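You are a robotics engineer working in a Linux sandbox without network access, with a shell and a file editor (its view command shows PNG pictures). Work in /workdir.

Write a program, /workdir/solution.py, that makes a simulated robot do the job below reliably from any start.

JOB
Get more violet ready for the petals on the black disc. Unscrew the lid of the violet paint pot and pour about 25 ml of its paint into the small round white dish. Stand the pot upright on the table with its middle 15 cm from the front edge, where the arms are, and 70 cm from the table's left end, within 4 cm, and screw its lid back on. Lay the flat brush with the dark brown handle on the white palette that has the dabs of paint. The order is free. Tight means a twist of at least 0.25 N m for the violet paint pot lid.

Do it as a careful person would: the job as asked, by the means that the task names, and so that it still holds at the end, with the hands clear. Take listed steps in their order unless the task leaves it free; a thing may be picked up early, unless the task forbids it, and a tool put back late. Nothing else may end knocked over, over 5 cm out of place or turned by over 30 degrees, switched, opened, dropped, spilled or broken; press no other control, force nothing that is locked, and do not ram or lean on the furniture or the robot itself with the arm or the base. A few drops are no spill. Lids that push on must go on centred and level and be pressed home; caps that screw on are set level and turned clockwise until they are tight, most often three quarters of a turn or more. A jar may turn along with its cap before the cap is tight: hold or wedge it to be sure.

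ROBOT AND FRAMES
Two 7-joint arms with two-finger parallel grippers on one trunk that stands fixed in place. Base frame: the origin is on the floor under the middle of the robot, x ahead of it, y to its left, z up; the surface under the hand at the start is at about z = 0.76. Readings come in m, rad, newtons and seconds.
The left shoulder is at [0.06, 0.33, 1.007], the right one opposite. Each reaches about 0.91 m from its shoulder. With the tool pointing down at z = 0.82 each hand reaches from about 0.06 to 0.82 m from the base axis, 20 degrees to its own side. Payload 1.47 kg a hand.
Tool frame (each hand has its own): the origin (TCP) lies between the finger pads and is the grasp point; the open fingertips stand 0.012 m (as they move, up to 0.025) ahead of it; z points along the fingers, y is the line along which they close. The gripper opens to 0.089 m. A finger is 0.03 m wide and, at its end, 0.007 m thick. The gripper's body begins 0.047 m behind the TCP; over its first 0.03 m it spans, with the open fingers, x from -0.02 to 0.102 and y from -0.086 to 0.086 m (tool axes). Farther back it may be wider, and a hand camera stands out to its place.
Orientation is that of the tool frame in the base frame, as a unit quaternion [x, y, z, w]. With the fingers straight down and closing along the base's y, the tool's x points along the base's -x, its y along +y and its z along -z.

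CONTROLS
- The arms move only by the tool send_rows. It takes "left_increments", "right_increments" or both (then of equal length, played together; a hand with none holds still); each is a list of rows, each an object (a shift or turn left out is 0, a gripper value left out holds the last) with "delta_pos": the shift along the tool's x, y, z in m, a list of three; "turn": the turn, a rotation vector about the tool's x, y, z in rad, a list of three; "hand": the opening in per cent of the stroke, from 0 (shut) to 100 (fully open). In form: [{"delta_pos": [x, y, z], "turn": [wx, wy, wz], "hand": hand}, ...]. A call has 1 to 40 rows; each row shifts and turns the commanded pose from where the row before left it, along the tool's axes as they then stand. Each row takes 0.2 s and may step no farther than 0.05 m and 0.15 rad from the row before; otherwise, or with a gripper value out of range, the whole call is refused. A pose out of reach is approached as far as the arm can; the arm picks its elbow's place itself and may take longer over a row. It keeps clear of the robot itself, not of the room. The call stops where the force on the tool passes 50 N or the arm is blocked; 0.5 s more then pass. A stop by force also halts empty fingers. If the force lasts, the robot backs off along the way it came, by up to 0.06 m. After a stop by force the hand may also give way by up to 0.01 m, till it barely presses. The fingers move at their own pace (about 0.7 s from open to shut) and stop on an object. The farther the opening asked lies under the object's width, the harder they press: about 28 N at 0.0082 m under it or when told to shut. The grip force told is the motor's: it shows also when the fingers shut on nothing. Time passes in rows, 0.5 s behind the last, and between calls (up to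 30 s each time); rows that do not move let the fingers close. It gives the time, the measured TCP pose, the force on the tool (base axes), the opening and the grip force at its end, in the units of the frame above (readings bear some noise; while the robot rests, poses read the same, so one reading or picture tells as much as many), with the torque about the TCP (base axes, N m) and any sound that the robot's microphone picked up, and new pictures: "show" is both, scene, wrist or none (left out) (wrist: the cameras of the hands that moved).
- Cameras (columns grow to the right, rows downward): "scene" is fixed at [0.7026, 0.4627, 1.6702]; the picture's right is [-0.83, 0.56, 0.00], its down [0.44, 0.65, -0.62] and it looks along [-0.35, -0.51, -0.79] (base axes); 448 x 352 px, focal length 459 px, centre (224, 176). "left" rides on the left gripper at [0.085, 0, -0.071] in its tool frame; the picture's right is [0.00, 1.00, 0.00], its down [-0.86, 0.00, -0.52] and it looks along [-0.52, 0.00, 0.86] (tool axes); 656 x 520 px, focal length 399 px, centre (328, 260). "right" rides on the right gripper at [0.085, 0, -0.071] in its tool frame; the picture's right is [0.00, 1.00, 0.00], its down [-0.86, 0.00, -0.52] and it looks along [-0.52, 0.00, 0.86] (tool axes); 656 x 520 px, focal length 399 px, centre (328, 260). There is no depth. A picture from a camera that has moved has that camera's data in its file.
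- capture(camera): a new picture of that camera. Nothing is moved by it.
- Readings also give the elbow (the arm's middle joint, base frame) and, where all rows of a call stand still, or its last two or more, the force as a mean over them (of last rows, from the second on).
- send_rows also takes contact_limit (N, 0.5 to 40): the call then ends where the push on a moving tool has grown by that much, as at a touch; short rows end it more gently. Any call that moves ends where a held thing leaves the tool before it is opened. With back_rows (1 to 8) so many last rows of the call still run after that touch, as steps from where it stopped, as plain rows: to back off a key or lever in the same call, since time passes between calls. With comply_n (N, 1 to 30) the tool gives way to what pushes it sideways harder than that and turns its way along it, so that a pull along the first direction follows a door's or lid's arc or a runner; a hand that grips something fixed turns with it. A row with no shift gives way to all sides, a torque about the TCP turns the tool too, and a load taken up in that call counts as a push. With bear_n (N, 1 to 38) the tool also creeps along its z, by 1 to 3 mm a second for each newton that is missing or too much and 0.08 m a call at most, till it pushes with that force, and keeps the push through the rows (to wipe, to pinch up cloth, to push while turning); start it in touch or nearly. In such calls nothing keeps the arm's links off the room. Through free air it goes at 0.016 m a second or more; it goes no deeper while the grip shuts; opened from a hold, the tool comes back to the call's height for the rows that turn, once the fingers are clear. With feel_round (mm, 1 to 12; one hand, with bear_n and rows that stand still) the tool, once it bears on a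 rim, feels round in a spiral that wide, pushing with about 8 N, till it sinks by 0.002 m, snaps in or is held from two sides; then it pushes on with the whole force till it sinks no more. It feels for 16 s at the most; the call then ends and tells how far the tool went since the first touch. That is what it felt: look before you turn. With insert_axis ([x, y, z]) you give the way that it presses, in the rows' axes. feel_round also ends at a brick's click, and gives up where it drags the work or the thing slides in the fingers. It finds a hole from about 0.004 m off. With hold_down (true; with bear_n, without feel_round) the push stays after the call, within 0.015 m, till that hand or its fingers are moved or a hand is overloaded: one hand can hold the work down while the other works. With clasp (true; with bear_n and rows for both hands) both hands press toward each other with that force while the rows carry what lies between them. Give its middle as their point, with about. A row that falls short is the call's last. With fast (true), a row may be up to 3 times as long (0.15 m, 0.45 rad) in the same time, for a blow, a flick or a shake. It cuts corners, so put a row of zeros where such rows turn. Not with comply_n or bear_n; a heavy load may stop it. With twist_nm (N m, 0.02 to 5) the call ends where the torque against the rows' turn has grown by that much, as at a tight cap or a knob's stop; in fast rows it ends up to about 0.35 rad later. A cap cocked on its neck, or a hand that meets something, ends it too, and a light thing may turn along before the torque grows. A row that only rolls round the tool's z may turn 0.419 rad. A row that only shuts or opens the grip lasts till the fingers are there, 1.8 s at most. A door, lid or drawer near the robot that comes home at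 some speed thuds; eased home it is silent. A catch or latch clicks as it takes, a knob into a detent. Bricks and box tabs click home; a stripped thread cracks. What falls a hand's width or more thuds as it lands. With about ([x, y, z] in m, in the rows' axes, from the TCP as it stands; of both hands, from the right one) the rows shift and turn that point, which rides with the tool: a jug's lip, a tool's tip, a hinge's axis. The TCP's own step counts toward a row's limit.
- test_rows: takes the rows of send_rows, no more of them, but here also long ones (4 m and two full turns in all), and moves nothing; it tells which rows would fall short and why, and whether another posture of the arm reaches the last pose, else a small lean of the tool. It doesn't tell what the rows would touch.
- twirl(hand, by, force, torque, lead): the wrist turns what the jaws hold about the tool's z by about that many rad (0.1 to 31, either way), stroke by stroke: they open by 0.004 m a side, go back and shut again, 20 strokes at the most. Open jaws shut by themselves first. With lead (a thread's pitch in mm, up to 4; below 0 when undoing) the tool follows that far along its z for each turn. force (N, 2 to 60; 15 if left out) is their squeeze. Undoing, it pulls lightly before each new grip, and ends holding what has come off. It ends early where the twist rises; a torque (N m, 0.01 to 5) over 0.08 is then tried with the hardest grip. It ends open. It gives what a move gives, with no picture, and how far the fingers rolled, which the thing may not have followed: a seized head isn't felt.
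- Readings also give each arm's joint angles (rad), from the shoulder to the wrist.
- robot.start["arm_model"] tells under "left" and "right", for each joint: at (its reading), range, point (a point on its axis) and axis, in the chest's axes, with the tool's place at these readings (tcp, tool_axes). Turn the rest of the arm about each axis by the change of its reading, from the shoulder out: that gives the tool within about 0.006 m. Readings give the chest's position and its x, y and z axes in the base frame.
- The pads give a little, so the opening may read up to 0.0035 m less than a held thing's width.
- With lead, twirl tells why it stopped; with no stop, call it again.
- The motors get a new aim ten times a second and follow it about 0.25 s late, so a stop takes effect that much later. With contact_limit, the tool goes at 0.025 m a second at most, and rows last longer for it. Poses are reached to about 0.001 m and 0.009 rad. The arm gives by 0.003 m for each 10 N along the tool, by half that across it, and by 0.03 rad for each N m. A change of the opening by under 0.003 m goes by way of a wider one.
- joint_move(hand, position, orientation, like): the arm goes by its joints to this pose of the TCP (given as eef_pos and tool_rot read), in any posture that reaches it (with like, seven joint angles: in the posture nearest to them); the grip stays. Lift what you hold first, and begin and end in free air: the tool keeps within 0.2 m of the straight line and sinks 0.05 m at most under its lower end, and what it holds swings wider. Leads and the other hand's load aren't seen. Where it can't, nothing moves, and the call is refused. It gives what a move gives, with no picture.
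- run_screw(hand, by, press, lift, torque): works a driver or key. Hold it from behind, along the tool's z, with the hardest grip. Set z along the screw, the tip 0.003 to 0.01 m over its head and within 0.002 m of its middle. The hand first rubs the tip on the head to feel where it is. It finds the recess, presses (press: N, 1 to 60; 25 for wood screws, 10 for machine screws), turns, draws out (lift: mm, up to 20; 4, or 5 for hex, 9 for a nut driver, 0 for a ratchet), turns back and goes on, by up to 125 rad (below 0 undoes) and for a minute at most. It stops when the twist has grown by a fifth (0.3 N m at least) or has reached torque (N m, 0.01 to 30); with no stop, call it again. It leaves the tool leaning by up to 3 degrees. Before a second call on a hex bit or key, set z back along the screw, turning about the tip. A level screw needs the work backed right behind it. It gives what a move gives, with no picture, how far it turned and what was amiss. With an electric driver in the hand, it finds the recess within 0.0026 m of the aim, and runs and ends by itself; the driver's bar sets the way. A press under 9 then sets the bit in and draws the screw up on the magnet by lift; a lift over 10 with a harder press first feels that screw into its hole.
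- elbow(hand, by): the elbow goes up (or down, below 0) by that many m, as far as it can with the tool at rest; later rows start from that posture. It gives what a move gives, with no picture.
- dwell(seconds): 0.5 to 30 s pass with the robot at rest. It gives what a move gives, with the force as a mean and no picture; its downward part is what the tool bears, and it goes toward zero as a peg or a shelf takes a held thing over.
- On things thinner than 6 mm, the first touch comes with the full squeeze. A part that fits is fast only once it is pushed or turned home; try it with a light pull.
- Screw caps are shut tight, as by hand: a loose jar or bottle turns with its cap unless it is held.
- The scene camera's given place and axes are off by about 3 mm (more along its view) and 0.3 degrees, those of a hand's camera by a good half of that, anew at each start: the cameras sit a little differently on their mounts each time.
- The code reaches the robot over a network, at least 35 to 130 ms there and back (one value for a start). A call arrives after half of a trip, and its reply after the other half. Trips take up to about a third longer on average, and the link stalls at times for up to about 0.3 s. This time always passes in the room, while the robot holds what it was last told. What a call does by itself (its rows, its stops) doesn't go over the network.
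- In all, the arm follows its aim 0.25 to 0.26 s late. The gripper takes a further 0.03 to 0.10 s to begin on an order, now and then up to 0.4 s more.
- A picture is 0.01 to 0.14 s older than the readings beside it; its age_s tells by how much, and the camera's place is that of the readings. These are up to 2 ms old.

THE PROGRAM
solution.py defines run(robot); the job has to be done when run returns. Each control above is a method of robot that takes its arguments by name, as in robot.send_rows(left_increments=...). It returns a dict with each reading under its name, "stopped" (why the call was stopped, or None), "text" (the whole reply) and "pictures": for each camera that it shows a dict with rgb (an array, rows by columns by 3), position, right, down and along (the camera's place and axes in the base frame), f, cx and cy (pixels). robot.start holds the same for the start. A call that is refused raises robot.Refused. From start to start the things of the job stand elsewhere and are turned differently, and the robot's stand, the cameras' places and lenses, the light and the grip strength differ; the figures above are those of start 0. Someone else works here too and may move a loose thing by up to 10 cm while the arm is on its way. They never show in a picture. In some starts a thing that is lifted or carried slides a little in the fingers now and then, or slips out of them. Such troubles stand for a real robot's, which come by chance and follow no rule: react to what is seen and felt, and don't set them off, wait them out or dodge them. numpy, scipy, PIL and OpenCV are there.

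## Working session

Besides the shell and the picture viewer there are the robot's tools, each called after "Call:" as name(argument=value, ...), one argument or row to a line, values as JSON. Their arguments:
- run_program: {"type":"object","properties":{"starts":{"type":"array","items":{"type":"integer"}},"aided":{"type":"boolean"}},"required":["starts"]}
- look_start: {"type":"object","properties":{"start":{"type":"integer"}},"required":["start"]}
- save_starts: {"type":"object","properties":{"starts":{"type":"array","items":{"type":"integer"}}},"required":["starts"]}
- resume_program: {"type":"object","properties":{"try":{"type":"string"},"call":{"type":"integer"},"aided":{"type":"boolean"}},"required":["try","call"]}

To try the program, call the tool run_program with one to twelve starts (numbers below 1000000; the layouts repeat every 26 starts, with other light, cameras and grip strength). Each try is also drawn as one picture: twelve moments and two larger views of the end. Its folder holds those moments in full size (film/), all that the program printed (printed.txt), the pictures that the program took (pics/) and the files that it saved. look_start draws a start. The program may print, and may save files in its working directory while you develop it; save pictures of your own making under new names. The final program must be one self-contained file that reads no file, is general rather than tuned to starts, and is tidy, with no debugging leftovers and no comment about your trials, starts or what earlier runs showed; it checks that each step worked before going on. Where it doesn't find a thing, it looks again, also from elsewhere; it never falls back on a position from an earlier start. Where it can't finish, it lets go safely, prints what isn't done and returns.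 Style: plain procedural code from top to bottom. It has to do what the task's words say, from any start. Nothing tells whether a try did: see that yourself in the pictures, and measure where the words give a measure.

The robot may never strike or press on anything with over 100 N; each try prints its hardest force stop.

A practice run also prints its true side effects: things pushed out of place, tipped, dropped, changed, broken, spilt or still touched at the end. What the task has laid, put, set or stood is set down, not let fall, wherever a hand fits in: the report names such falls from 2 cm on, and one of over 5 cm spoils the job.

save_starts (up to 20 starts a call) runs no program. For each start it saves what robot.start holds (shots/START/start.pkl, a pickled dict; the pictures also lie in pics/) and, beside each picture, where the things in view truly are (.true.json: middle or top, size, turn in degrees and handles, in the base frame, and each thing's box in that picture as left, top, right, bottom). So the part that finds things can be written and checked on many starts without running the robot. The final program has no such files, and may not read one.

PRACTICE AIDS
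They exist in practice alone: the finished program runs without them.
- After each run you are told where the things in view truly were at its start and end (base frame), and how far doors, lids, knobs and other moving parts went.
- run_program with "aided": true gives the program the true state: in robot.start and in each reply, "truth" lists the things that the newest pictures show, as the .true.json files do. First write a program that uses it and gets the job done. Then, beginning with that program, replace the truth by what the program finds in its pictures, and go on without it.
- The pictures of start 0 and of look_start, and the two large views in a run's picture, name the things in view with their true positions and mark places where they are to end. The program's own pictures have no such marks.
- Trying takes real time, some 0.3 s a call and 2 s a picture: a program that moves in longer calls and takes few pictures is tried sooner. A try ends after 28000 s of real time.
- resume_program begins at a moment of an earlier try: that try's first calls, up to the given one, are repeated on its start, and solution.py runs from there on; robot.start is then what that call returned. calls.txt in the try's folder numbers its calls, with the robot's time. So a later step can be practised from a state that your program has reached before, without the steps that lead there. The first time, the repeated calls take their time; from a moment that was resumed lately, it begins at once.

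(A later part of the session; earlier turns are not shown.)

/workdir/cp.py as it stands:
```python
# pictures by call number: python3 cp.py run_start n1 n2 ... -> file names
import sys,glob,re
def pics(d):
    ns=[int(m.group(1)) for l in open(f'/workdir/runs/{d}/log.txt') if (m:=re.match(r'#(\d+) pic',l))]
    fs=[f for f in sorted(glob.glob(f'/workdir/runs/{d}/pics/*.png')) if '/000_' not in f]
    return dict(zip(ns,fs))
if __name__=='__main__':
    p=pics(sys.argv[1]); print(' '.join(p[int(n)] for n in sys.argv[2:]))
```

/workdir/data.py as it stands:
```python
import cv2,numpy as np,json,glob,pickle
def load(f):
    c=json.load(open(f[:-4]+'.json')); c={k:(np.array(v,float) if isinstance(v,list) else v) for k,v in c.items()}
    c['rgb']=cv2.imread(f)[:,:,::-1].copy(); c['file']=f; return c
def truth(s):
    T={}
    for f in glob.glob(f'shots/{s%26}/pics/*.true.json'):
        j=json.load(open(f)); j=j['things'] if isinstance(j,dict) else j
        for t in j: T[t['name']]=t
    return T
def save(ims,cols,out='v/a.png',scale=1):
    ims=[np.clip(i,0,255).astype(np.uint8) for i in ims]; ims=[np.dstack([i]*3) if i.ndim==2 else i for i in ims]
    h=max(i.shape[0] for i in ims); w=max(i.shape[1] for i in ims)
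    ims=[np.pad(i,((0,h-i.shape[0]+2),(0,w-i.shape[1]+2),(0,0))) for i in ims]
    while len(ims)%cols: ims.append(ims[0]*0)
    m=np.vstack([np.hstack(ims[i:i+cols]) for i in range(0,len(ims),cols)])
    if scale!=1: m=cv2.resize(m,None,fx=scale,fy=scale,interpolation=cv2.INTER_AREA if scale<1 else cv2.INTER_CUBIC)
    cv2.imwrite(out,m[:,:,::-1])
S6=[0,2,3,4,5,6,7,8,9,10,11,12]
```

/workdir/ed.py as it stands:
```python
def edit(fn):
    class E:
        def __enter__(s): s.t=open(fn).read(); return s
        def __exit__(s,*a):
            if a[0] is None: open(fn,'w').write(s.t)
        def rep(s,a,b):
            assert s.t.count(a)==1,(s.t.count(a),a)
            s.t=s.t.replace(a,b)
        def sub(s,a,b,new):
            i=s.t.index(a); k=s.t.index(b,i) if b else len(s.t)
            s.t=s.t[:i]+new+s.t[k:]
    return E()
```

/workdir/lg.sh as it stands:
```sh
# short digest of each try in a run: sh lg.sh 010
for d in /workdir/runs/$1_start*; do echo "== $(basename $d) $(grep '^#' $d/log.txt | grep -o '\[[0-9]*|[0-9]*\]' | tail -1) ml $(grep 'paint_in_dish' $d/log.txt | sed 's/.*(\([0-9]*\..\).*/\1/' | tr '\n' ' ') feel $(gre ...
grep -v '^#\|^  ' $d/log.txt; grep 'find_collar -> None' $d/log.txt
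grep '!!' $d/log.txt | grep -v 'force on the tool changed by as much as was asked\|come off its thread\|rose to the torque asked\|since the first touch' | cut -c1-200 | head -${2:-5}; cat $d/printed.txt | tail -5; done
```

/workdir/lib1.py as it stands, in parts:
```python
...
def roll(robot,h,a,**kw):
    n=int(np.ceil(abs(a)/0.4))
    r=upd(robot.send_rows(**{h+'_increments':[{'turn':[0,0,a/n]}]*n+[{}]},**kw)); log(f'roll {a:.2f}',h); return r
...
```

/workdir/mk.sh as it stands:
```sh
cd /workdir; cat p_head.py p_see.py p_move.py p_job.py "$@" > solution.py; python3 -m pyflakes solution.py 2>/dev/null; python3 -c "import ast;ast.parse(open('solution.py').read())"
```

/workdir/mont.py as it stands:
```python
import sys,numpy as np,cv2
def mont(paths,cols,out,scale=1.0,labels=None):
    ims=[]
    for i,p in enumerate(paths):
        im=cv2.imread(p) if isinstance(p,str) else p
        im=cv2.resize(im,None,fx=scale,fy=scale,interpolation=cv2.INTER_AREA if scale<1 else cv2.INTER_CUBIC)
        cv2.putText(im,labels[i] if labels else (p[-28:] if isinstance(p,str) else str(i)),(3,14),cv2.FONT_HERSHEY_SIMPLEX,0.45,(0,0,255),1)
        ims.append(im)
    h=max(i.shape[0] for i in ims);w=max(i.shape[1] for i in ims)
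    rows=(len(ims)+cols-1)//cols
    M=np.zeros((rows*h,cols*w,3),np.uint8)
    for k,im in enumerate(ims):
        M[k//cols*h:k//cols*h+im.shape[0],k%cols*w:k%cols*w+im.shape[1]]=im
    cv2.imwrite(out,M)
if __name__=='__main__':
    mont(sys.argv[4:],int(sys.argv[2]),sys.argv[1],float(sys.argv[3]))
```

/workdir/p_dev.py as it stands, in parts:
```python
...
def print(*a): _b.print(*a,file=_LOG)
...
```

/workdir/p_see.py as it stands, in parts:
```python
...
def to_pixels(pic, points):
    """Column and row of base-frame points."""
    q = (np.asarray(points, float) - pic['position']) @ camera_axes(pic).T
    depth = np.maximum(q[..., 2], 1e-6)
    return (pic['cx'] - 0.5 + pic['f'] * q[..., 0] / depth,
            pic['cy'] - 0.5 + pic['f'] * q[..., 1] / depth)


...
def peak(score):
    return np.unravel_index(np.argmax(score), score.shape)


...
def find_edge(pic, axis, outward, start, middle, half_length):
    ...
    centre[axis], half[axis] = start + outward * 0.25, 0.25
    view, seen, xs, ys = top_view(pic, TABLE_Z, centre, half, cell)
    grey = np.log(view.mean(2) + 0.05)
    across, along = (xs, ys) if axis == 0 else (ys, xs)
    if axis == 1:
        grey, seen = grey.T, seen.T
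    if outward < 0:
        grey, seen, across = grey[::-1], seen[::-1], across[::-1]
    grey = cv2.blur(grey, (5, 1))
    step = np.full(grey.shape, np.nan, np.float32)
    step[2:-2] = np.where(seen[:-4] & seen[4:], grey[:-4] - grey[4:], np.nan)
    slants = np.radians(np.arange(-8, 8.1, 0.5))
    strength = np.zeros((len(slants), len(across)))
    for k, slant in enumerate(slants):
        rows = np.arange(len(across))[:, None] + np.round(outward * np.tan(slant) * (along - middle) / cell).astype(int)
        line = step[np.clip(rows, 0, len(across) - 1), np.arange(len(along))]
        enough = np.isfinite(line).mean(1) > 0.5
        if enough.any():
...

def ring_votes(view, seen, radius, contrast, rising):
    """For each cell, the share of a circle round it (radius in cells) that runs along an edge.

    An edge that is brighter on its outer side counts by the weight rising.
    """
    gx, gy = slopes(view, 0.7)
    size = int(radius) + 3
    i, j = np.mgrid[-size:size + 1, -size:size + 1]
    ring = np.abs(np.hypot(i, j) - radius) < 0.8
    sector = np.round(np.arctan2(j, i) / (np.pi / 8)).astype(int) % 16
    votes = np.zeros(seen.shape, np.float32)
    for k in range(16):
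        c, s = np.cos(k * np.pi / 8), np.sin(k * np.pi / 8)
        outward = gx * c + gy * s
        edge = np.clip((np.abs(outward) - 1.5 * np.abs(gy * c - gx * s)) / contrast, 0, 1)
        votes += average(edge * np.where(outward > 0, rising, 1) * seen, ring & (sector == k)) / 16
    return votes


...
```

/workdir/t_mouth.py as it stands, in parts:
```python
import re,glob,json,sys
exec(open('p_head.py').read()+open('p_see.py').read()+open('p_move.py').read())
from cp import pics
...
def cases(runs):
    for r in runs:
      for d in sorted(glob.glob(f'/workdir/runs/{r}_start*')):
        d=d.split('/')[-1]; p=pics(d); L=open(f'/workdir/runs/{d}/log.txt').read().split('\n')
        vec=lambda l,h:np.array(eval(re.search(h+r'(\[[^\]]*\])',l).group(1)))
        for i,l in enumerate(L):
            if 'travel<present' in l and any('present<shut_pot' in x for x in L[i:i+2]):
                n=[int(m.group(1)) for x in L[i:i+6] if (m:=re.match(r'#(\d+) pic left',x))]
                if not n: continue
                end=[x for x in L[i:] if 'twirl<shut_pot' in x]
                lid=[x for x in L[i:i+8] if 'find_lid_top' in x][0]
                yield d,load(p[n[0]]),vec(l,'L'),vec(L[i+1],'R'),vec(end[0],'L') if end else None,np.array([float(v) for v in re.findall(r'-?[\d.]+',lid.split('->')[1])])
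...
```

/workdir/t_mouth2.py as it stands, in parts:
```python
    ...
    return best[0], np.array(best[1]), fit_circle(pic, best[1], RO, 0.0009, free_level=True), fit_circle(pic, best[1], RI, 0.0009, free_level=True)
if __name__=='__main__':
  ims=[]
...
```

Call:
run_program(
  starts=[46,50,68,69,70,71,72,73],
)

```text
start 46: the program ran to its end; ended at 314 s after 110 calls; force stops 0; side effects: none; picture: runs/014_start46/film.png
truly, at the start (base frame, m): violet paint pot middle [0.42, 0.2, 0.795], turned -90.0 degrees; mixing dish middle [0.236, 0.079, 0.774], turned -25.0 degrees; craft table top [0.588, 0.0, 0.76], turned -90.0 degrees; brown flat brush middle [0.69, -0.042, 0.765], turned 121.0 degrees; paint palette middle [0.594, -0.197, 0.765], turned -89.0 degrees; violet paint pot lid middle [0.42, 0.2, 0.827], turned -90.0 degrees; turntable plate middle [0.6, 0.33, 0.801], turned to -0.0 degrees (shut 0.0, open 360.0); painting turntable middle [0.6, 0.33, 0.776], turned -90.0 degrees; half-painted disc middle [0.646, -0.019, 0.761], turned 12.0 degrees; yellow wide brush middle [0.56, 0.459, 0.765], turned 3.0 degrees; brown flat brush bristles middle [0.645, 0.032, 0.766], turned to 0.2 degrees (shut 0.0, open 65.0); bouquet disc middle [0.69, 0.135, 0.761], turned -90.0 degrees
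truly, at the end (base frame, m): violet paint pot middle [0.362, 0.098, 0.795], turned -87.0 degrees; mixing dish middle [0.236, 0.079, 0.774], turned -25.0 degrees; craft table top [0.588, 0.0, 0.76], turned -90.0 degrees; brown flat brush middle [0.591, -0.211, 0.766], turned 0.0 degrees; paint palette middle [0.594, -0.197, 0.765], turned -89.0 degrees; rinse jar middle [0.67, -0.365, 0.805], turned -90.0 degrees; brown flat brush bristles middle [0.677, -0.212, 0.767], turned to 0.2 degrees (shut 0.0, open 65.0); paint rag middle [0.537, -0.416, 0.761], its own corners [[0.456, -0.349, 0.761], [0.475, -0.496, 0.763], [0.617, -0.482, 0.767], [0.604, -0.336, 0.762]], 100% lying open; half-painted disc middle [0.646, -0.019, 0.761], turned 12.0 degrees; turntable plate middle [0.6, 0.33, 0.801], turned to -0.0 degrees (shut 0.0, open 360.0); blue round brush bristles middle [0.809, -0.204, 0.764], turned to 0.3 degrees (shut 0.0, open 65.0); violet paint pot lid middle [0.362, 0.098, 0.827], turned -48.0 degrees; blue round brush middle [0.805, -0.119, 0.764], turned -87.0 degrees; brush pot middle [0.83, -0.42, 0.807], turned -90.0 degrees
truly, parts that move: turntable plate turns from 0 (shut) to 360 (open) degrees: -0 at the start, -0 to -0 on the way, -0 at the end; brown flat brush bristles turns from 0 (shut) to 65 (open) degrees: 0.2 at the start, 0.2 to 0.2 on the way, 0.2 at the end; blue round brush bristles turns from 0 (shut) to 65 (open) degrees: 0.3 at the start, 0.3 to 0.3 on the way, 0.3 at the end

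start 50: the program ran to its end; ended at 342 s after 118 calls; force stops 0; side effects: none; picture: runs/014_start50/film.png
truly, at the start (base frame, m): violet paint pot middle [0.42, 0.2, 0.795], turned -90.0 degrees; mixing dish middle [0.232, -0.017, 0.774], turned 177.0 degrees; craft table top [0.588, 0.0, 0.76], turned -90.0 degrees; brown flat brush middle [0.69, -0.042, 0.765], turned 121.0 degrees; paint palette middle [0.424, -0.161, 0.765], turned 90.0 degrees; violet paint pot lid middle [0.42, 0.2, 0.827], turned -90.0 degrees; half-painted disc middle [0.646, -0.019, 0.761], turned 12.0 degrees; brown flat brush bristles middle [0.645, 0.032, 0.766], turned to 0.2 degrees (shut 0.0, open 65.0); turntable plate middle [0.6, 0.33, 0.801], turned to -0.0 degrees (shut 0.0, open 360.0)
truly, at the end (base frame, m): violet paint pot middle [0.35, 0.101, 0.795], turned -83.0 degrees; mixing dish middle [0.232, -0.017, 0.774], turned 177.0 degrees; craft table top [0.588, 0.0, 0.76], turned -90.0 degrees; brown flat brush middle [0.423, -0.144, 0.766], turned 0.0 degrees; paint palette middle [0.424, -0.161, 0.765], turned 90.0 degrees; brown flat brush bristles middle [0.509, -0.144, 0.767], turned to 0.2 degrees (shut 0.0, open 65.0); violet paint pot lid middle [0.35, 0.101, 0.827], turned -32.0 degrees; paint rag middle [0.537, -0.416, 0.761], its own corners [[0.456, -0.349, 0.761], [0.475, -0.496, 0.763], [0.617, -0.482, 0.767], [0.604, -0.336, 0.762]], 100% lying open; rinse jar middle [0.67, -0.365, 0.805], turned -90.0 degrees
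truly, parts that move: brown flat brush bristles turns from 0 (shut) to 65 (open) degrees: 0.2 at the start, 0.2 to 0.2 on the way, 0.2 at the end; turntable plate turns from 0 (shut) to 360 (open) degrees: -0 at the start, -0 to -0 on the way, -0 at the end; blue round brush bristles turns from 0 (shut) to 65 (open) degrees: 0.3 at the start, 0.3 to 0.3 on the way, 0.3 at the end

start 68: the program ran to its end; ended at 319 s after 110 calls; force stops 0; side effects: none; picture: runs/014_start68/film.png
truly, at the start (base frame, m): violet paint pot middle [0.42, 0.15, 0.795], turned -90.0 degrees; mixing dish middle [0.364, -0.279, 0.774], turned -177.0 degrees; craft table top [0.588, -0.05, 0.76], turned -90.0 degrees; brown flat brush middle [0.69, -0.092, 0.765], turned 121.0 degrees; paint palette middle [0.594, -0.247, 0.765], turned -89.0 degrees; violet paint pot lid middle [0.42, 0.15, 0.827], turned -90.0 degrees; turntable plate middle [0.6, 0.28, 0.801], turned to -0.0 degrees (shut 0.0, open 360.0); painting turntable middle [0.6, 0.28, 0.776], turned -90.0 degrees; paint rag middle [0.537, -0.466, 0.761], its own corners [[0.456, -0.399, 0.761], [0.475, -0.546, 0.763], [0.617, -0.532, 0.767], [0.604, -0.386, 0.762]], 100% lying open; half-painted disc middle [0.646, -0.069, 0.761], turned 12.0 degrees; yellow wide brush middle [0.56, 0.409, 0.765], turned 3.0 degrees; rinse jar middle [0.67, -0.415, 0.805], turned -90.0 degrees; brown flat brush bristles middle [0.645, -0.018, 0.766], turned to 0.2 degrees (shut 0.0, open 65.0); bouquet disc middle [0.69, 0.085, 0.761], turned -90.0 degrees
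truly, at the end (base frame, m): violet paint pot middle [0.34, 0.05, 0.795], turned -98.0 degrees; mixing dish middle [0.364, -0.279, 0.774], turned -177.0 degrees; craft table top [0.588, -0.05, 0.76], turned -90.0 degrees; brown flat brush middle [0.588, -0.262, 0.766], turned 0.0 degrees; paint palette middle [0.594, -0.247, 0.765], turned -89.0 degrees; rinse jar middle [0.67, -0.415, 0.805], turned -90.0 degrees; brown flat brush bristles middle [0.674, -0.262, 0.767], turned to 0.2 degrees (shut 0.0, open 65.0); paint rag middle [0.537, -0.466, 0.761], its own corners [[0.456, -0.399, 0.761], [0.475, -0.546, 0.763], [0.617, -0.532, 0.767], [0.604, -0.386, 0.762]], 100% lying open; half-painted disc middle [0.646, -0.069, 0.761], turned 12.0 degrees; yellow wide brush middle [0.56, 0.409, 0.765], turned 3.0 degrees; old silver disc middle [0.54, 0.53, 0.761], turned -78.0 degrees; turntable plate middle [0.6, 0.28, 0.801], turned to -0.0 degrees (shut 0.0, open 360.0); blue round brush middle [0.805, -0.169, 0.764], turned -87.0 degrees; blue paint pot lid middle [0.891, -0.19, 0.827], turned -100.0 degrees; painting turntable middle [0.6, 0.28, 0.776], turned -90.0 degrees; brush pot middle [0.83, -0.47, 0.807], turned -90.0 degrees
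truly, parts that move: turntable plate turns from 0 (shut) to 360 (open) degrees: -0 at the start, -0 to -0 on the way, -0 at the end; brown flat brush bristles turns from 0 (shut) to 65 (open) degrees: 0.2 at the start, 0.2 to 0.2 on the way, 0.2 at the end; lamp head turns from -20 (shut) to 50 (open) degrees: 14 at the start, 14 to 14 on the way, 14 at the end; blue round brush bristles turns from 0 (shut) to 65 (open) degrees: 0.3 at the start, 0.3 to 0.3 on the way, 0.3 at the end; yellow wide brush bristles turns from 0 (shut) to 65 (open) degrees: 0.3 at the start, 0.3 to 0.3 on the way, 0.3 at the end

start 69: the program ran to its end; ended at 332 s after 110 calls; force stops 0; side effects: none; picture: runs/014_start69/film.png
truly, at the start (base frame, m): violet paint pot middle [0.42, 0.2, 0.795], turned -90.0 degrees; mixing dish middle [0.456, 0.025, 0.774], turned 92.0 degrees; craft table top [0.588, 0.0, 0.76], turned -90.0 degrees; brown flat brush middle [0.69, -0.042, 0.765], turned 121.0 degrees; paint palette middle [0.594, -0.197, 0.765], turned -89.0 degrees; violet paint pot lid middle [0.42, 0.2, 0.827], turned -90.0 degrees; turntable plate middle [0.6, 0.33, 0.801], turned to -0.0 degrees (shut 0.0, open 360.0); painting turntable middle [0.6, 0.33, 0.776], turned -90.0 degrees; yellow wide brush middle [0.56, 0.459, 0.765], turned 3.0 degrees; bouquet disc middle [0.69, 0.135, 0.761], turned -90.0 degrees; brown flat brush bristles middle [0.645, 0.032, 0.766], turned to 0.2 degrees (shut 0.0, open 65.0)
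truly, at the end (base frame, m): violet paint pot middle [0.338, 0.099, 0.795], turned -99.0 degrees; mixing dish middle [0.456, 0.025, 0.774], turned 92.0 degrees; craft table top [0.588, 0.0, 0.76], turned -90.0 degrees; brown flat brush middle [0.591, -0.214, 0.766], turned 2.0 degrees; paint palette middle [0.594, -0.197, 0.765], turned -89.0 degrees; rinse jar middle [0.67, -0.365, 0.805], turned -90.0 degrees; brown flat brush bristles middle [0.677, -0.211, 0.767], turned to 0.2 degrees (shut 0.0, open 65.0); paint rag middle [0.537, -0.416, 0.761], its own corners [[0.456, -0.349, 0.761], [0.475, -0.496, 0.763], [0.617, -0.482, 0.767], [0.604, -0.336, 0.762]], 100% lying open; half-painted disc middle [0.646, -0.019, 0.761], turned 12.0 degrees; turntable plate middle [0.6, 0.33, 0.801], turned to -0.0 degrees (shut 0.0, open 360.0); blue round brush middle [0.805, -0.119, 0.764], turned -87.0 degrees; violet paint pot lid middle [0.338, 0.099, 0.827], turned -48.0 degrees; blue paint pot lid middle [0.891, -0.14, 0.827], turned -100.0 degrees; old silver disc middle [0.54, 0.58, 0.761], turned -78.0 degrees; black paint pot lid middle [0.915, -0.215, 0.827], turned -93.0 degrees; brush pot middle [0.83, -0.42, 0.807], turned -90.0 degrees
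truly, parts that move: turntable plate turns from 0 (shut) to 360 (open) degrees: -0 at the start, -0 to -0 on the way, -0 at the end; brown flat brush bristles turns from 0 (shut) to 65 (open) degrees: 0.2 at the start, 0.2 to 0.2 on the way, 0.2 at the end; blue round brush bristles turns from 0 (shut) to 65 (open) degrees: 0.3 at the start, 0.3 to 0.3 on the way, 0.3 at the end

start 70: the program ran to its end; ended at 658 s after 306 calls; force stops 0; side effects: none; picture: runs/014_start70/film.png
truly, at the start (base frame, m): violet paint pot middle [0.47, 0.2, 0.795], turned -90.0 degrees; mixing dish middle [0.307, -0.056, 0.774], turned 90.0 degrees; craft table top [0.638, 0.0, 0.76], turned -90.0 degrees; brown flat brush middle [0.74, -0.042, 0.765], turned 121.0 degrees; paint palette middle [0.644, -0.197, 0.765], turned -89.0 degrees; violet paint pot lid middle [0.47, 0.2, 0.827], turned -90.0 degrees; turntable plate middle [0.65, 0.33, 0.801], turned to -0.0 degrees (shut 0.0, open 360.0); painting turntable middle [0.65, 0.33, 0.776], turned -90.0 degrees; half-painted disc middle [0.696, -0.019, 0.761], turned 12.0 degrees; brown flat brush bristles middle [0.695, 0.032, 0.766], turned to 0.2 degrees (shut 0.0, open 65.0); bouquet disc middle [0.74, 0.135, 0.761], turned -90.0 degrees; paint rag middle [0.587, -0.416, 0.761], its own corners [[0.506, -0.349, 0.761], [0.525, -0.496, 0.763], [0.667, -0.481, 0.767], [0.654, -0.336, 0.762]], 100% lying open; yellow wide brush middle [0.61, 0.459, 0.765], turned 3.0 degrees; rinse jar middle [0.72, -0.365, 0.805], turned -90.0 degrees
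truly, at the end (base frame, m): violet paint pot middle [0.389, 0.098, 0.795], turned -100.0 degrees; mixing dish middle [0.307, -0.056, 0.774], turned 90.0 degrees; craft table top [0.638, 0.0, 0.76], turned -90.0 degrees; brown flat brush middle [0.805, -0.012, 0.764], turned 112.0 degrees; paint palette middle [0.644, -0.197, 0.765], turned -89.0 degrees; rinse jar middle [0.72, -0.365, 0.805], turned -90.0 degrees; paint rag middle [0.587, -0.416, 0.761], its own corners [[0.506, -0.349, 0.761], [0.525, -0.496, 0.763], [0.667, -0.481, 0.767], [0.654, -0.336, 0.762]], 100% lying open; half-painted disc middle [0.707, -0.015, 0.761], turned 15.0 degrees; blue round brush bristles middle [0.859, -0.204, 0.764], turned to 0.3 degrees (shut 0.0, open 65.0); violet paint pot lid middle [0.389, 0.098, 0.827], turned -57.0 degrees; blue round brush middle [0.855, -0.118, 0.764], turned -87.0 degrees; yellow wide brush middle [0.61, 0.459, 0.765], turned 3.0 degrees; blue paint pot lid middle [0.941, -0.14, 0.827], turned -100.0 degrees; turntable plate middle [0.65, 0.33, 0.801], turned to -0.0 degrees (shut 0.0, open 360.0); black paint pot lid middle [0.965, -0.215, 0.827], turned -93.0 degrees; brush pot middle [0.88, -0.42, 0.807], turned -90.0 degrees
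truly, parts that move: turntable plate turns from 0 (shut) to 360 (open) degrees: -0 at the start, -0 to -0 on the way, -0 at the end; brown flat brush bristles turns from 0 (shut) to 65 (open) degrees: 0.2 at the start, -0.9 to 0.2 on the way, -0.2 at the end; blue round brush bristles turns from 0 (shut) to 65 (open) degrees: 0.3 at the start, 0.3 to 0.3 on the way, 0.3 at the end

start 71: the program ran to its end; ended at 342 s after 118 calls; force stops 0; side effects: none; picture: runs/014_start71/film.png
truly, at the start (base frame, m): violet paint pot middle [0.42, 0.15, 0.795], turned -90.0 degrees; mixing dish middle [0.334, -0.218, 0.774], turned -169.0 degrees; craft table top [0.588, -0.05, 0.76], turned -90.0 degrees; brown flat brush middle [0.69, -0.092, 0.765], turned 121.0 degrees; paint palette middle [0.594, -0.247, 0.765], turned -89.0 degrees; violet paint pot lid middle [0.42, 0.15, 0.827], turned -90.0 degrees; turntable plate middle [0.6, 0.28, 0.801], turned to -0.0 degrees (shut 0.0, open 360.0); painting turntable middle [0.6, 0.28, 0.776], turned -90.0 degrees; half-painted disc middle [0.646, -0.069, 0.761], turned 12.0 degrees; brown flat brush bristles middle [0.645, -0.018, 0.766], turned to 0.2 degrees (shut 0.0, open 65.0); paint rag middle [0.537, -0.466, 0.761], its own corners [[0.456, -0.399, 0.761], [0.475, -0.546, 0.763], [0.617, -0.532, 0.767], [0.604, -0.386, 0.762]], 100% lying open; yellow wide brush middle [0.56, 0.409, 0.765], turned 3.0 degrees; rinse jar middle [0.67, -0.415, 0.805], turned -90.0 degrees; bouquet disc middle [0.69, 0.085, 0.761], turned -90.0 degrees; yellow wide brush bristles middle [0.653, 0.414, 0.766], turned to 0.3 degrees (shut 0.0, open 65.0)
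truly, at the end (base frame, m): violet paint pot middle [0.341, 0.047, 0.795], turned -108.0 degrees; mixing dish middle [0.334, -0.218, 0.774], turned -169.0 degrees; craft table top [0.588, -0.05, 0.76], turned -90.0 degrees; brown flat brush middle [0.587, -0.258, 0.766], turned 0.0 degrees; paint palette middle [0.594, -0.247, 0.765], turned -89.0 degrees; brown flat brush bristles middle [0.673, -0.258, 0.767], turned to 0.2 degrees (shut 0.0, open 65.0); rinse jar middle [0.67, -0.415, 0.805], turned -90.0 degrees; paint rag middle [0.537, -0.466, 0.761], its own corners [[0.456, -0.399, 0.761], [0.475, -0.546, 0.763], [0.617, -0.532, 0.767], [0.604, -0.386, 0.762]], 100% lying open; half-painted disc middle [0.646, -0.069, 0.761], turned 12.0 degrees; blue round brush middle [0.805, -0.169, 0.764], turned -87.0 degrees; brush pot middle [0.83, -0.47, 0.807], turned -90.0 degrees
truly, parts that move: turntable plate turns from 0 (shut) to 360 (open) degrees: -0 at the start, -0 to -0 on the way, -0 at the end; brown flat brush bristles turns from 0 (shut) to 65 (open) degrees: 0.2 at the start, 0.2 to 0.2 on the way, 0.2 at the end; yellow wide brush bristles turns from 0 (shut) to 65 (open) degrees: 0.3 at the start, 0.3 to 0.3 on the way, 0.3 at the end; blue round brush bristles turns from 0 (shut) to 65 (open) degrees: 0.3 at the start, 0.3 to 0.3 on the way, 0.3 at the end

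start 72: the program ran to its end; ended at 325 s after 111 calls; force stops 0; side effects: none; picture: runs/014_start72/film.png
truly, at the start (base frame, m): violet paint pot middle [0.42, 0.2, 0.795], turned -90.0 degrees; mixing dish middle [0.236, 0.079, 0.774], turned -25.0 degrees; craft table top [0.588, 0.0, 0.76], turned -90.0 degrees; brown flat brush middle [0.69, -0.042, 0.765], turned 121.0 degrees; paint palette middle [0.594, -0.197, 0.765], turned -89.0 degrees; violet paint pot lid middle [0.42, 0.2, 0.827], turned -90.0 degrees; turntable plate middle [0.6, 0.33, 0.801], turned to -0.0 degrees (shut 0.0, open 360.0); painting turntable middle [0.6, 0.33, 0.776], turned -90.0 degrees; yellow wide brush middle [0.56, 0.459, 0.765], turned 3.0 degrees; yellow wide brush bristles middle [0.653, 0.464, 0.766], turned to 0.3 degrees (shut 0.0, open 65.0); old silver disc middle [0.54, 0.58, 0.761], turned -78.0 degrees; half-painted disc middle [0.646, -0.019, 0.761], turned 12.0 degrees; brown flat brush bristles middle [0.645, 0.032, 0.766], turned to 0.2 degrees (shut 0.0, open 65.0); bouquet disc middle [0.69, 0.135, 0.761], turned -90.0 degrees
truly, at the end (base frame, m): violet paint pot middle [0.359, 0.1, 0.795], turned -101.0 degrees; mixing dish middle [0.236, 0.079, 0.774], turned -25.0 degrees; craft table top [0.588, 0.0, 0.76], turned -90.0 degrees; brown flat brush middle [0.584, -0.209, 0.766], turned 0.0 degrees; paint palette middle [0.594, -0.197, 0.765], turned -89.0 degrees; brown flat brush bristles middle [0.67, -0.209, 0.767], turned to 0.2 degrees (shut 0.0, open 65.0); rinse jar middle [0.67, -0.365, 0.805], turned -90.0 degrees; paint rag middle [0.537, -0.416, 0.761], its own corners [[0.456, -0.349, 0.761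], [0.475, -0.496, 0.763], [0.617, -0.482, 0.767], [0.604, -0.336, 0.762]], 100% lying open; half-painted disc middle [0.647, -0.019, 0.761], turned 12.0 degrees; yellow wide brush middle [0.56, 0.459, 0.765], turned 3.0 degrees; turntable plate middle [0.6, 0.33, 0.801], turned to -0.0 degrees (shut 0.0, open 360.0); blue round brush bristles middle [0.809, -0.204, 0.764], turned to 0.3 degrees (shut 0.0, open 65.0); violet paint pot lid middle [0.359, 0.1, 0.827], turned 1.0 degrees; blue round brush middle [0.805, -0.119, 0.764], turned -87.0 degrees; old silver disc middle [0.54, 0.58, 0.761], turned -78.0 degrees; blue paint pot lid middle [0.891, -0.14, 0.827], turned -100.0 degrees
truly, parts that move: turntable plate turns from 0 (shut) to 360 (open) degrees: -0 at the start, -0 to -0 on the way, -0 at the end; yellow wide brush bristles turns from 0 (shut) to 65 (open) degrees: 0.3 at the start, 0.3 to 0.3 on the way, 0.3 at the end; brown flat brush bristles turns from 0 (shut) to 65 (open) degrees: 0.2 at the start, 0.2 to 0.2 on the way, 0.2 at the end; blue round brush bristles turns from 0 (shut) to 65 (open) degrees: 0.3 at the start, 0.3 to 0.3 on the way, 0.3 at the end

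start 73: the program ran to its end; ended at 344 s after 111 calls; force stops 0; side effects: none; picture: runs/014_start73/film.png
truly, at the start (base frame, m): violet paint pot middle [0.42, 0.2, 0.795], turned -90.0 degrees; mixing dish middle [0.464, 0.098, 0.774], turned -105.0 degrees; craft table top [0.588, 0.0, 0.76], turned -90.0 degrees; brown flat brush middle [0.69, -0.042, 0.765], turned 121.0 degrees; paint palette middle [0.594, -0.197, 0.765], turned -89.0 degrees; violet paint pot lid middle [0.42, 0.2, 0.827], turned -90.0 degrees; turntable plate middle [0.6, 0.33, 0.801], turned to -0.0 degrees (shut 0.0, open 360.0); painting turntable middle [0.6, 0.33, 0.776], turned -90.0 degrees; yellow wide brush middle [0.56, 0.459, 0.765], turned 3.0 degrees; half-painted disc middle [0.646, -0.019, 0.761], turned 12.0 degrees; brown flat brush bristles middle [0.645, 0.032, 0.766], turned to 0.2 degrees (shut 0.0, open 65.0)
truly, at the end (base frame, m): violet paint pot middle [0.592, 0.1, 0.795], turned -107.0 degrees; mixing dish middle [0.464, 0.098, 0.774], turned -105.0 degrees; craft table top [0.588, 0.0, 0.76], turned -90.0 degrees; brown flat brush middle [0.589, -0.215, 0.766], turned 0.0 degrees; paint palette middle [0.594, -0.197, 0.765], turned -89.0 degrees; rinse jar middle [0.67, -0.365, 0.805], turned -90.0 degrees; brown flat brush bristles middle [0.675, -0.215, 0.767], turned to 0.2 degrees (shut 0.0, open 65.0); paint rag middle [0.537, -0.416, 0.761], its own corners [[0.456, -0.349, 0.761], [0.475, -0.496, 0.763], [0.617, -0.482, 0.767], [0.604, -0.336, 0.762]], 100% lying open; half-painted disc middle [0.646, -0.019, 0.761], turned 12.0 degrees; yellow wide brush middle [0.56, 0.459, 0.765], turned 3.0 degrees;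 turntable plate middle [0.6, 0.33, 0.801], turned to -0.0 degrees (shut 0.0, open 360.0); blue round brush bristles middle [0.809, -0.204, 0.764], turned to 0.3 degrees (shut 0.0, open 65.0); violet paint pot lid middle [0.592, 0.1, 0.827], turned -175.0 degrees; blue round brush middle [0.805, -0.119, 0.764], turned -87.0 degrees; old silver disc middle [0.54, 0.58, 0.761], turned -78.0 degrees; blue paint pot lid middle [0.891, -0.14, 0.827], turned -100.0 degrees
truly, parts that move: turntable plate turns from 0 (shut) to 360 (open) degrees: -0 at the start, -0 to -0 on the way, -0 at the end; brown flat brush bristles turns from 0 (shut) to 65 (open) degrees: 0.2 at the start, 0.2 to 0.2 on the way, 0.2 at the end; lamp head turns from -20 (shut) to 50 (open) degrees: 14 at the start, 14 to 14 on the way, 14 at the end; blue round brush bristles turns from 0 (shut) to 65 (open) degrees: 0.3 at the start, 0.3 to 0.3 on the way, 0.3 at the end; yellow wide brush bristles turns from 0 (shut) to 65 (open) degrees: 0.3 at the start, 0.3 to 0.3 on the way, 0.3 at the end
```

```bash
cd /workdir; sh lg.sh 014 4 | cut -c1-250; for s in 46 50 72 73; do echo $s; grep 'find_edge\|standing_place' runs/014_start$s/log.txt | tr -s ' \n' ' '; echo; done
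```

```text
== 014_start46 [314|1116] ml 11.8 16.4 25.8  feel [-0.0014, -0.0001, -0.005]   (5.5330 off) (4.5200 tight) down 0.7839 0.8397 
== 014_start50 [342|1085] ml 13.0 18.8 23.1  feel [-0.0035, -0.001, -0.0044]   (5.6030 off) (4.5380 tight) down 0.8408 
#46 [145|296] travel<put_down L[0.4197, 0.2029, 0.8712] az-40 q4 2.50 q7 2.73 w0.0 F1 !! heard: thud stopped in row 9 (left hand): the held thing left the tool; the commanded pose is now the measured 
== 014_start68 [319|1009] ml 12.5 19.1 23.8  feel [-0.0019, 0.0021, -0.0049]   (5.6030 off) (4.5380 tight) down 0.784 0.8385 
#53 [166|353] travel<poise L[0.3608, -0.1728, 1.025] az-95 q4 1.58 q7 2.57 w0.0887 F1 !! left hand out of reach, approached as far as the arm can: row 20 (row 20: the arm would meet the other arm; sh
== 014_start69 [332|1013] ml 12.8 20.6 24.1  feel [-0.0005, -0.0015, 0.0002]   (5.6030 off) (4.6080 tight) down 0.784 0.8398 
== 014_start70 [658|1696] ml 12.6 21.4 24.0  feel [-0.0006, -0.0005, -0.0044]   (5.4280 off) (4.5380 tight) down 0.784 0.8411 
Not done (lay brush): the brush would not stay on the palette
Not done (lay brush): the brush would not stay on the palette
#13 [39|125] shift<pick_brush R[0.7362, -0.0427, 0.809] az-59 q4 0.91 q7 -1.99 w0.0 F2 !! stopped in row 3 (right hand): the held thing left the tool; the commanded pose is now the measured one
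== 014_start71 [342|1077] ml 12.4 19.1 23.8  feel [0.0035, -0.0021, 0.0011]   (5.6030 off) (4.5380 tight) down 0.784 0.8413 
#35 [92|200] hand_over<attempt L[0.4226, 0.1497, 0.964] az-180 q4 2.27 q7 0.39 w0.0001 F1 !! heard: thud stopped in row 11 (left hand): the held thing left the tool; the commanded pose is now the meas
#61 [180|387] travel<poise L[0.3319, -0.1342, 1.0161] az-91 q4 1.83 q7 2.59 w0.089 F1 !! left hand out of reach, approached as far as the arm can: row 21 (row 21: the arm would meet the other arm; sh
== 014_start72 [324|1156] ml 12.5 17.5 24.1  feel [-0.0015, -0.0011, -0.0048]   (6.4750 off) (4.3630 tight) down 0.784 0.839 
== 014_start73 [344|1159] ml 13.2 17.9 24.5  feel [-0.0033, 0.0009, -0.0055]   (9.6170 off) (4.3630 tight) down 0.784 0.8372 
46
 find_edge -> (0.7980 0.0001) find_edge -> (0.2073 0.0935) find_edge -> (0.1859 0.0085) standing_place -> [0.3617 0.098 ] 
50
 find_edge -> (0.8010 0.0000) find_edge -> (0.1891 -0.0063) find_edge -> (0.2050 -0.0932) standing_place -> [0.3503 0.101 ] 
72
 find_edge -> (0.7985 -0.0107) find_edge -> (0.2045 0.0889) find_edge -> (0.1850 0.0061) standing_place -> [0.3588 0.0985] 
73
 find_edge -> (0.8020 0.0001) find_edge -> (0.4420 -0.0023) find_edge -> (0.1879 0.0005) standing_place -> [0.5919 0.102 ] 
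```

```bash
cd /workdir && sed -n 16,75p runs/014_start70/log.txt | cut -c1-150
```

```text
  find_brush -> (0.9889 [ 0.7377 -0.041 ] [-0.5125  0.8587])
  find_brush -> (0.6001 [ 0.7349 -0.0347] [-0.5097  0.8604])
  find_brush -> (0.9924 [ 0.739 -0.042] [-0.5082  0.8612])
  find_violet -> None
  find_violet -> (0.9855 [0.4632 0.1993])
  find_violet -> None
#7 [31|107] travel<pick_brush R[0.737, -0.045, 0.8303] az-59 q4 0.89 q7 -1.99 w0.0247 F1
#8 pic right
  find_brush -> (0.9917 [ 0.7412 -0.0436] [-0.5174  0.8558])
#9 [33|113] pick_brush<lay_brush R[0.7375, -0.0423, 0.806] az-59 q4 0.89 q7 -1.99 w0.0247 F1
#10 [36|116] touch<pick_brush R[0.7362, -0.0424, 0.7885] az-59 q4 0.91 q7 -2.00 w0.0247 F2 !! stopped in row 8 (right hand): the force on the tool cha
#11 [36|118] shift<pick_brush R[0.736, -0.0426, 0.7895] az-59 q4 0.91 q7 -2.00 w0.0247 F1
#12 [38|122] grip<pick_brush R[0.7361, -0.0423, 0.7907] az-59 q4 0.91 q7 -2.00 w0.0076 F2
#13 [39|125] shift<pick_brush R[0.7362, -0.0427, 0.809] az-59 q4 0.91 q7 -1.99 w0.0 F2 !! stopped in row 3 (right hand): the held thing left the tool;
#14 [40|126] grip<lay_brush R[0.7346, -0.0436, 0.8042] az-59 q4 0.92 q7 -1.99 w0.025 F1
#15 [41|128] shift<lay_brush R[0.7356, -0.0434, 0.8595] az-59 q4 0.86 q7 -1.96 w0.025 F2
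#16 [42|130] grip<view_palette R[0.7356, -0.0435, 0.8592] az-59 q4 0.85 q7 -1.96 w0.0888 F1
#17 [44|132] shift<travel R[0.7354, -0.043, 0.9218] az-59 q4 0.68 q7 -1.90 w0.0888 F1
#18 [48|137] travel<overlook R[0.603, -0.2277, 1.0884] az-137 q4 1.66 q7 -0.97 w0.0888 F1
#19 pic right
  find_palette -> (0.8556 [ 0.6392 -0.1965] [1. 0.] [-0. -1.])
  find_brush -> None
#20 [52|148] travel<overlook R[0.5649, -0.1876, 1.0917] az-132 q4 1.76 q7 -0.98 w0.0888 F0
#21 pic right
  find_brush -> None
#22 [56|159] travel<overlook R[0.3569, -0.1646, 1.088] az-116 q4 2.28 q7 -1.32 w0.0888 F1
#23 pic right
  find_brush -> None
#24 [60|168] travel<overlook R[0.5558, 0.0009, 1.0896] az-114 q4 1.44 q7 -1.02 w0.0888 F1
#25 pic right
  find_brush -> (0.9711 [ 0.7488 -0.0396] [-0.5537  0.8327])
#26 [66|179] travel<pick_brush R[0.7475, -0.0419, 0.831] az-56 q4 0.87 q7 -2.07 w0.0248 F1
#27 pic right
  find_brush -> (0.9980 [ 0.7486 -0.0393] [-0.5527  0.8334])
#28 [68|184] pick_brush<lay_brush R[0.7436, -0.0404, 0.8053] az-56 q4 0.92 q7 -2.09 w0.0248 F2
#29 [70|188] touch<pick_brush R[0.7446, -0.0401, 0.7893] az-56 q4 0.91 q7 -2.08 w0.0248 F0 !! stopped in row 7 (right hand): the force on the tool cha
#30 [71|189] shift<pick_brush R[0.7446, -0.0399, 0.7904] az-56 q4 0.92 q7 -2.08 w0.0248 F2
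#31 [72|191] grip<pick_brush R[0.7452, -0.04, 0.7912] az-56 q4 0.90 q7 -2.08 w0.0 F0
#32 [73|194] grip<lay_brush R[0.7451, -0.0401, 0.7909] az-56 q4 0.90 q7 -2.08 w0.0247 F1
#33 [74|195] shift<lay_brush R[0.7449, -0.0406, 0.8596] az-56 q4 0.86 q7 -2.05 w0.0247 F0
#34 [75|197] grip<view_palette R[0.7447, -0.0405, 0.8597] az-56 q4 0.86 q7 -2.05 w0.0887 F1
#35 [76|199] shift<travel R[0.7449, -0.0419, 0.9198] az-56 q4 0.71 q7 -1.99 w0.0887 F1
#36 [80|204] travel<overlook R[0.6025, -0.2304, 1.0904] az-137 q4 1.64 q7 -1.05 w0.0887 F1
#37 pic right
  find_palette -> (0.8651 [ 0.6392 -0.1935] [1. 0.] [-0. -1.])
  find_brush -> None
#38 [84|213] travel<overlook R[0.5675, -0.187, 1.0895] az-132 q4 1.74 q7 -1.07 w0.0887 F1
#39 pic right
  find_brush -> None
#40 [88|221] travel<overlook R[0.3587, -0.1652, 1.0891] az-117 q4 2.26 q7 -1.36 w0.0887 F1
#41 pic right
  find_brush -> None
#42 [93|230] travel<overlook R[0.5536, 0.0035, 1.0902] az-114 q4 1.43 q7 -1.06 w0.0887 F0
#43 pic right
  find_brush -> (0.9765 [ 0.7843 -0.0216] [-0.3352  0.9422])
#44 [98|241] travel<pick_brush R[0.7797, -0.0237, 0.834] az-70 q4 0.84 q7 -1.86 w0.0243 F0
#45 pic right
  find_brush -> (0.8733 [ 0.7907 -0.0359] [-0.3527  0.9357])
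#46 [101|248] pick_brush<lay_brush R[0.7788, -0.0257, 0.8034] az-70 q4 0.87 q7 -1.89 w0.0243 F1
#47 [102|252] touch<pick_brush R[0.7782, -0.0241, 0.7903] az-70 q4 0.87 q7 -1.89 w0.0243 F1 !! stopped in row 6 (right hand): the force on the tool ch
```

```bash
cd /workdir && python3 mont.py v/a.png 3 0.6 $(python3 cp.py 014_start73 3 5 2) $(python3 cp.py 014_start46 3 5 2)
```

```text
(no output)
```

View /workdir/v/a.png

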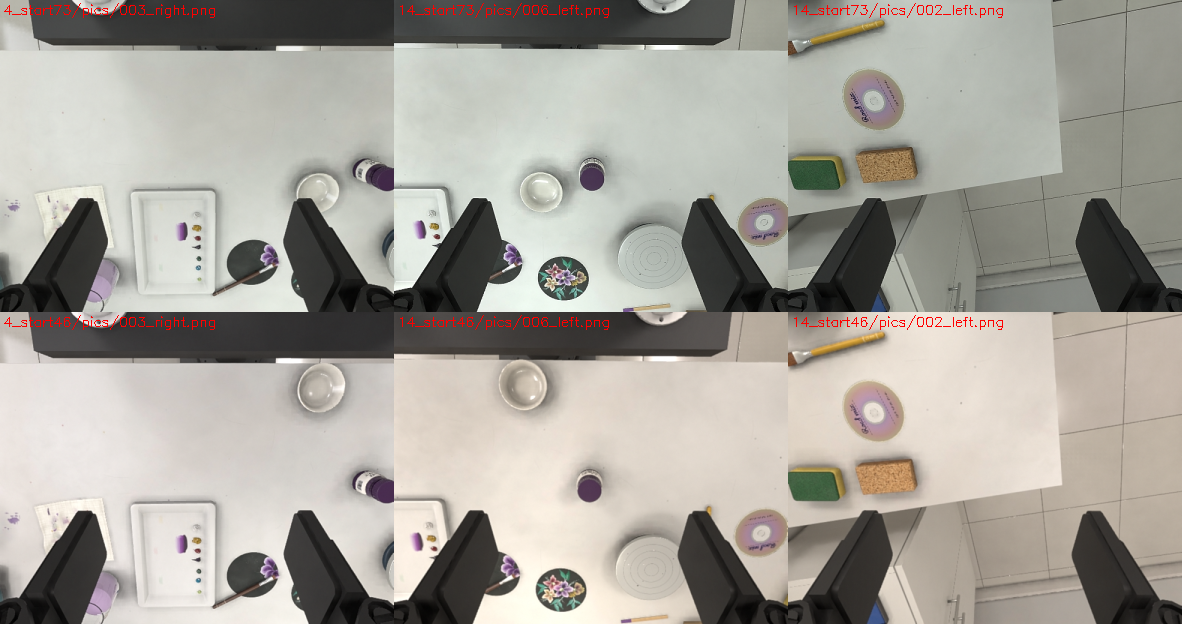

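```bash
cd /workdir && python3 - <<'EOF'
from ed import edit
with edit('p_see.py') as e:
    e.sub("    grey = cv2.blur(grey, (5, 1))\n","def ring_votes(",'''    step = np.abs(gaussian_filter1d(cv2.blur(grey, (5, 1)), 1.0, axis=0, order=1))
    seen = cv2.erode(seen.astype(np.uint8), np.ones((7, 5), np.uint8), borderValue=0) > 0
    crest = seen & (step > 0.009) & (step >= np.roll(step, 1, 0)) & (step >= np.roll(step, -1, 0))
    near = cv2.dilate(crest.astype(np.uint8), np.ones((3, 1), np.uint8)) > 0
    slants = np.tan(np.radians(np.arange(-8, 8.1, 0.25)))
    share = np.zeros((len(slants), len(across)))
    for k, slant in enumerate(slants):
        rows = np.arange(len(across))[:, None] + np.round(outward * slant * (along - middle) / cell).astype(int)
        line = np.clip(rows, 0, len(across) - 1), np.arange(len(along))
        share[k] = near[line].sum(1) / np.maximum(seen[line].sum(1), 0.7 * len(along))
    found = np.nonzero(share.max(0) > 0.72)[0]
    if not len(found):
        return None
    k, row = peak(share[:, found[0]:found[0] + 4])
    slope, place = slants[k], across[found[0] + row]
    for _ in range(2):
        i, j = np.nonzero(crest & (np.abs(across[:, None] - place - slope * (along - middle)) < 2 * cell))
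        slope, place = np.polyfit(along[j] - middle, across[i], 1)
    return float(place), float(slope)


''')
EOF
cat > t_edge.py <<'EOF'
import re,glob,json,sys,os
exec(open('p_head.py').read()+open('p_see.py').read()+open('p_move.py').read()+open('p_job.py').read())
import data
def load(f,opening=0.0888):
    pic=json.load(open(f[:-4]+'.json')); pic['rgb']=cv2.imread(f)[...,::-1].copy(); pic['position']=np.array(pic['position']); pic['opening']=opening; return pic
N=int(os.environ.get('N',4))
def one(d):
    s=int(d.split('start')[1]); T=data.truth(s)['craft table']; c=T.get('top') or T.get('middle')
    fs=[f for f in sorted(glob.glob(d+'/pics/*.png')) if '/000_' not in f and 'scene' not in f][:N]
    out=[]
    for fn,tr in ((front_edge,c[0]-0.4),(left_end,c[1]+0.8)):
        r=[fn(load(f)) for f in fs]
        out.append(' '.join('-' if v is None else '%.0f/%.0f'%((v[0]-tr)*1e3,v[1]*1e3) for v in r))
    return d.split('/')[-1].replace('start','')+' F '+out[0]+' | E '+out[1]
if __name__=='__main__':
    from multiprocessing import Pool
    ds=sorted(d for r in sys.argv[1:] for d in glob.glob(f'/workdir/runs/{r}_start*'))
    print('\n'.join(Pool(4).map(one,ds)))
EOF
python3 t_edge.py 006 009 010 013 014
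```

```text
006_0 F - 1/6 0/2 - | E -2/-7 - - -
006_10 F - -5/-19 -2/14 - | E 0/1 - - -
006_11 F - -0/-0 3/-4 - | E 0/3 - - -
006_12 F - 1/8 -1/-3 - | E -4/0 - - -
006_2 F - -1/-8 -2/-2 - | E -1/9 - - -
006_3 F - -1/-1 -1/0 - | E -0/-0 - - -
006_4 F - 2/1 -1/-3 - | E -2/-0 - - -
006_5 F - -3/-2 -0/-8 - | E 1/-7 - - -
006_6 F - 1/6 -3/20 - | E 0/0 - - -
006_7 F - 0/0 -2/2 - | E -2/1 - - -
006_8 F - 2/0 -2/-2 - | E -2/0 - - -
006_9 F - -0/2 6/-1 - | E 4/-0 - - -
009_42 F - 0/3 0/0 - | E -1/-9 - - -
009_50 F - 2/-0 2/-3 - | E 2/-0 - - -
009_51 F - -1/7 1/-1 - | E 0/4 - - -
009_52 F - 1/-0 -6/31 - | E -0/0 - - -
010_43 F - 1/-1 -3/-1 - | E 2/-0 - - -
010_46 F - 2/-0 -2/3 - | E -2/0 - - -
010_56 F - -2/-0 1/-5 - | E 0/3 - - -
010_59 F - 1/3 2/-2 - | E -1/11 - - -
013_60 F - -1/6 0/-2 - | E -1/7 - - -
013_61 F - 0/0 2/-1 - | E 4/2 - - -
013_62 F - -6/-19 -5/4 - | E -3/7 - - -
013_63 F - 2/8 -2/-1 - | E -2/0 - - -
013_64 F - 2/-1 3/-7 - | E 1/9 - - -
013_65 F - 2/1 -2/-1 - | E 2/-0 - - -
013_66 F - -4/-20 -3/-5 - | E 0/0 - - -
013_67 F - 2/0 1/-1 - | E 0/0 - - -
014_46 F - 2/-0 -2/2 - | E -2/0 - - -
014_50 F - -5/-35 2/-2 - | E 2/0 - - -
014_68 F - 0/-0 1/-1 - | E 0/0 - - -
014_69 F - -3/5 0/-1 - | E 0/3 - - -
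014_70 F - -5/-26 -2/3 - | E -2/0 - - -
014_71 F - -1/-1 -4/1 - | E -4/0 - - -
014_72 F - 0/6 -3/3 - | E -1/-11 - - -
014_73 F - 2/0 -0/-0 - | E 2/-0 - - -
```

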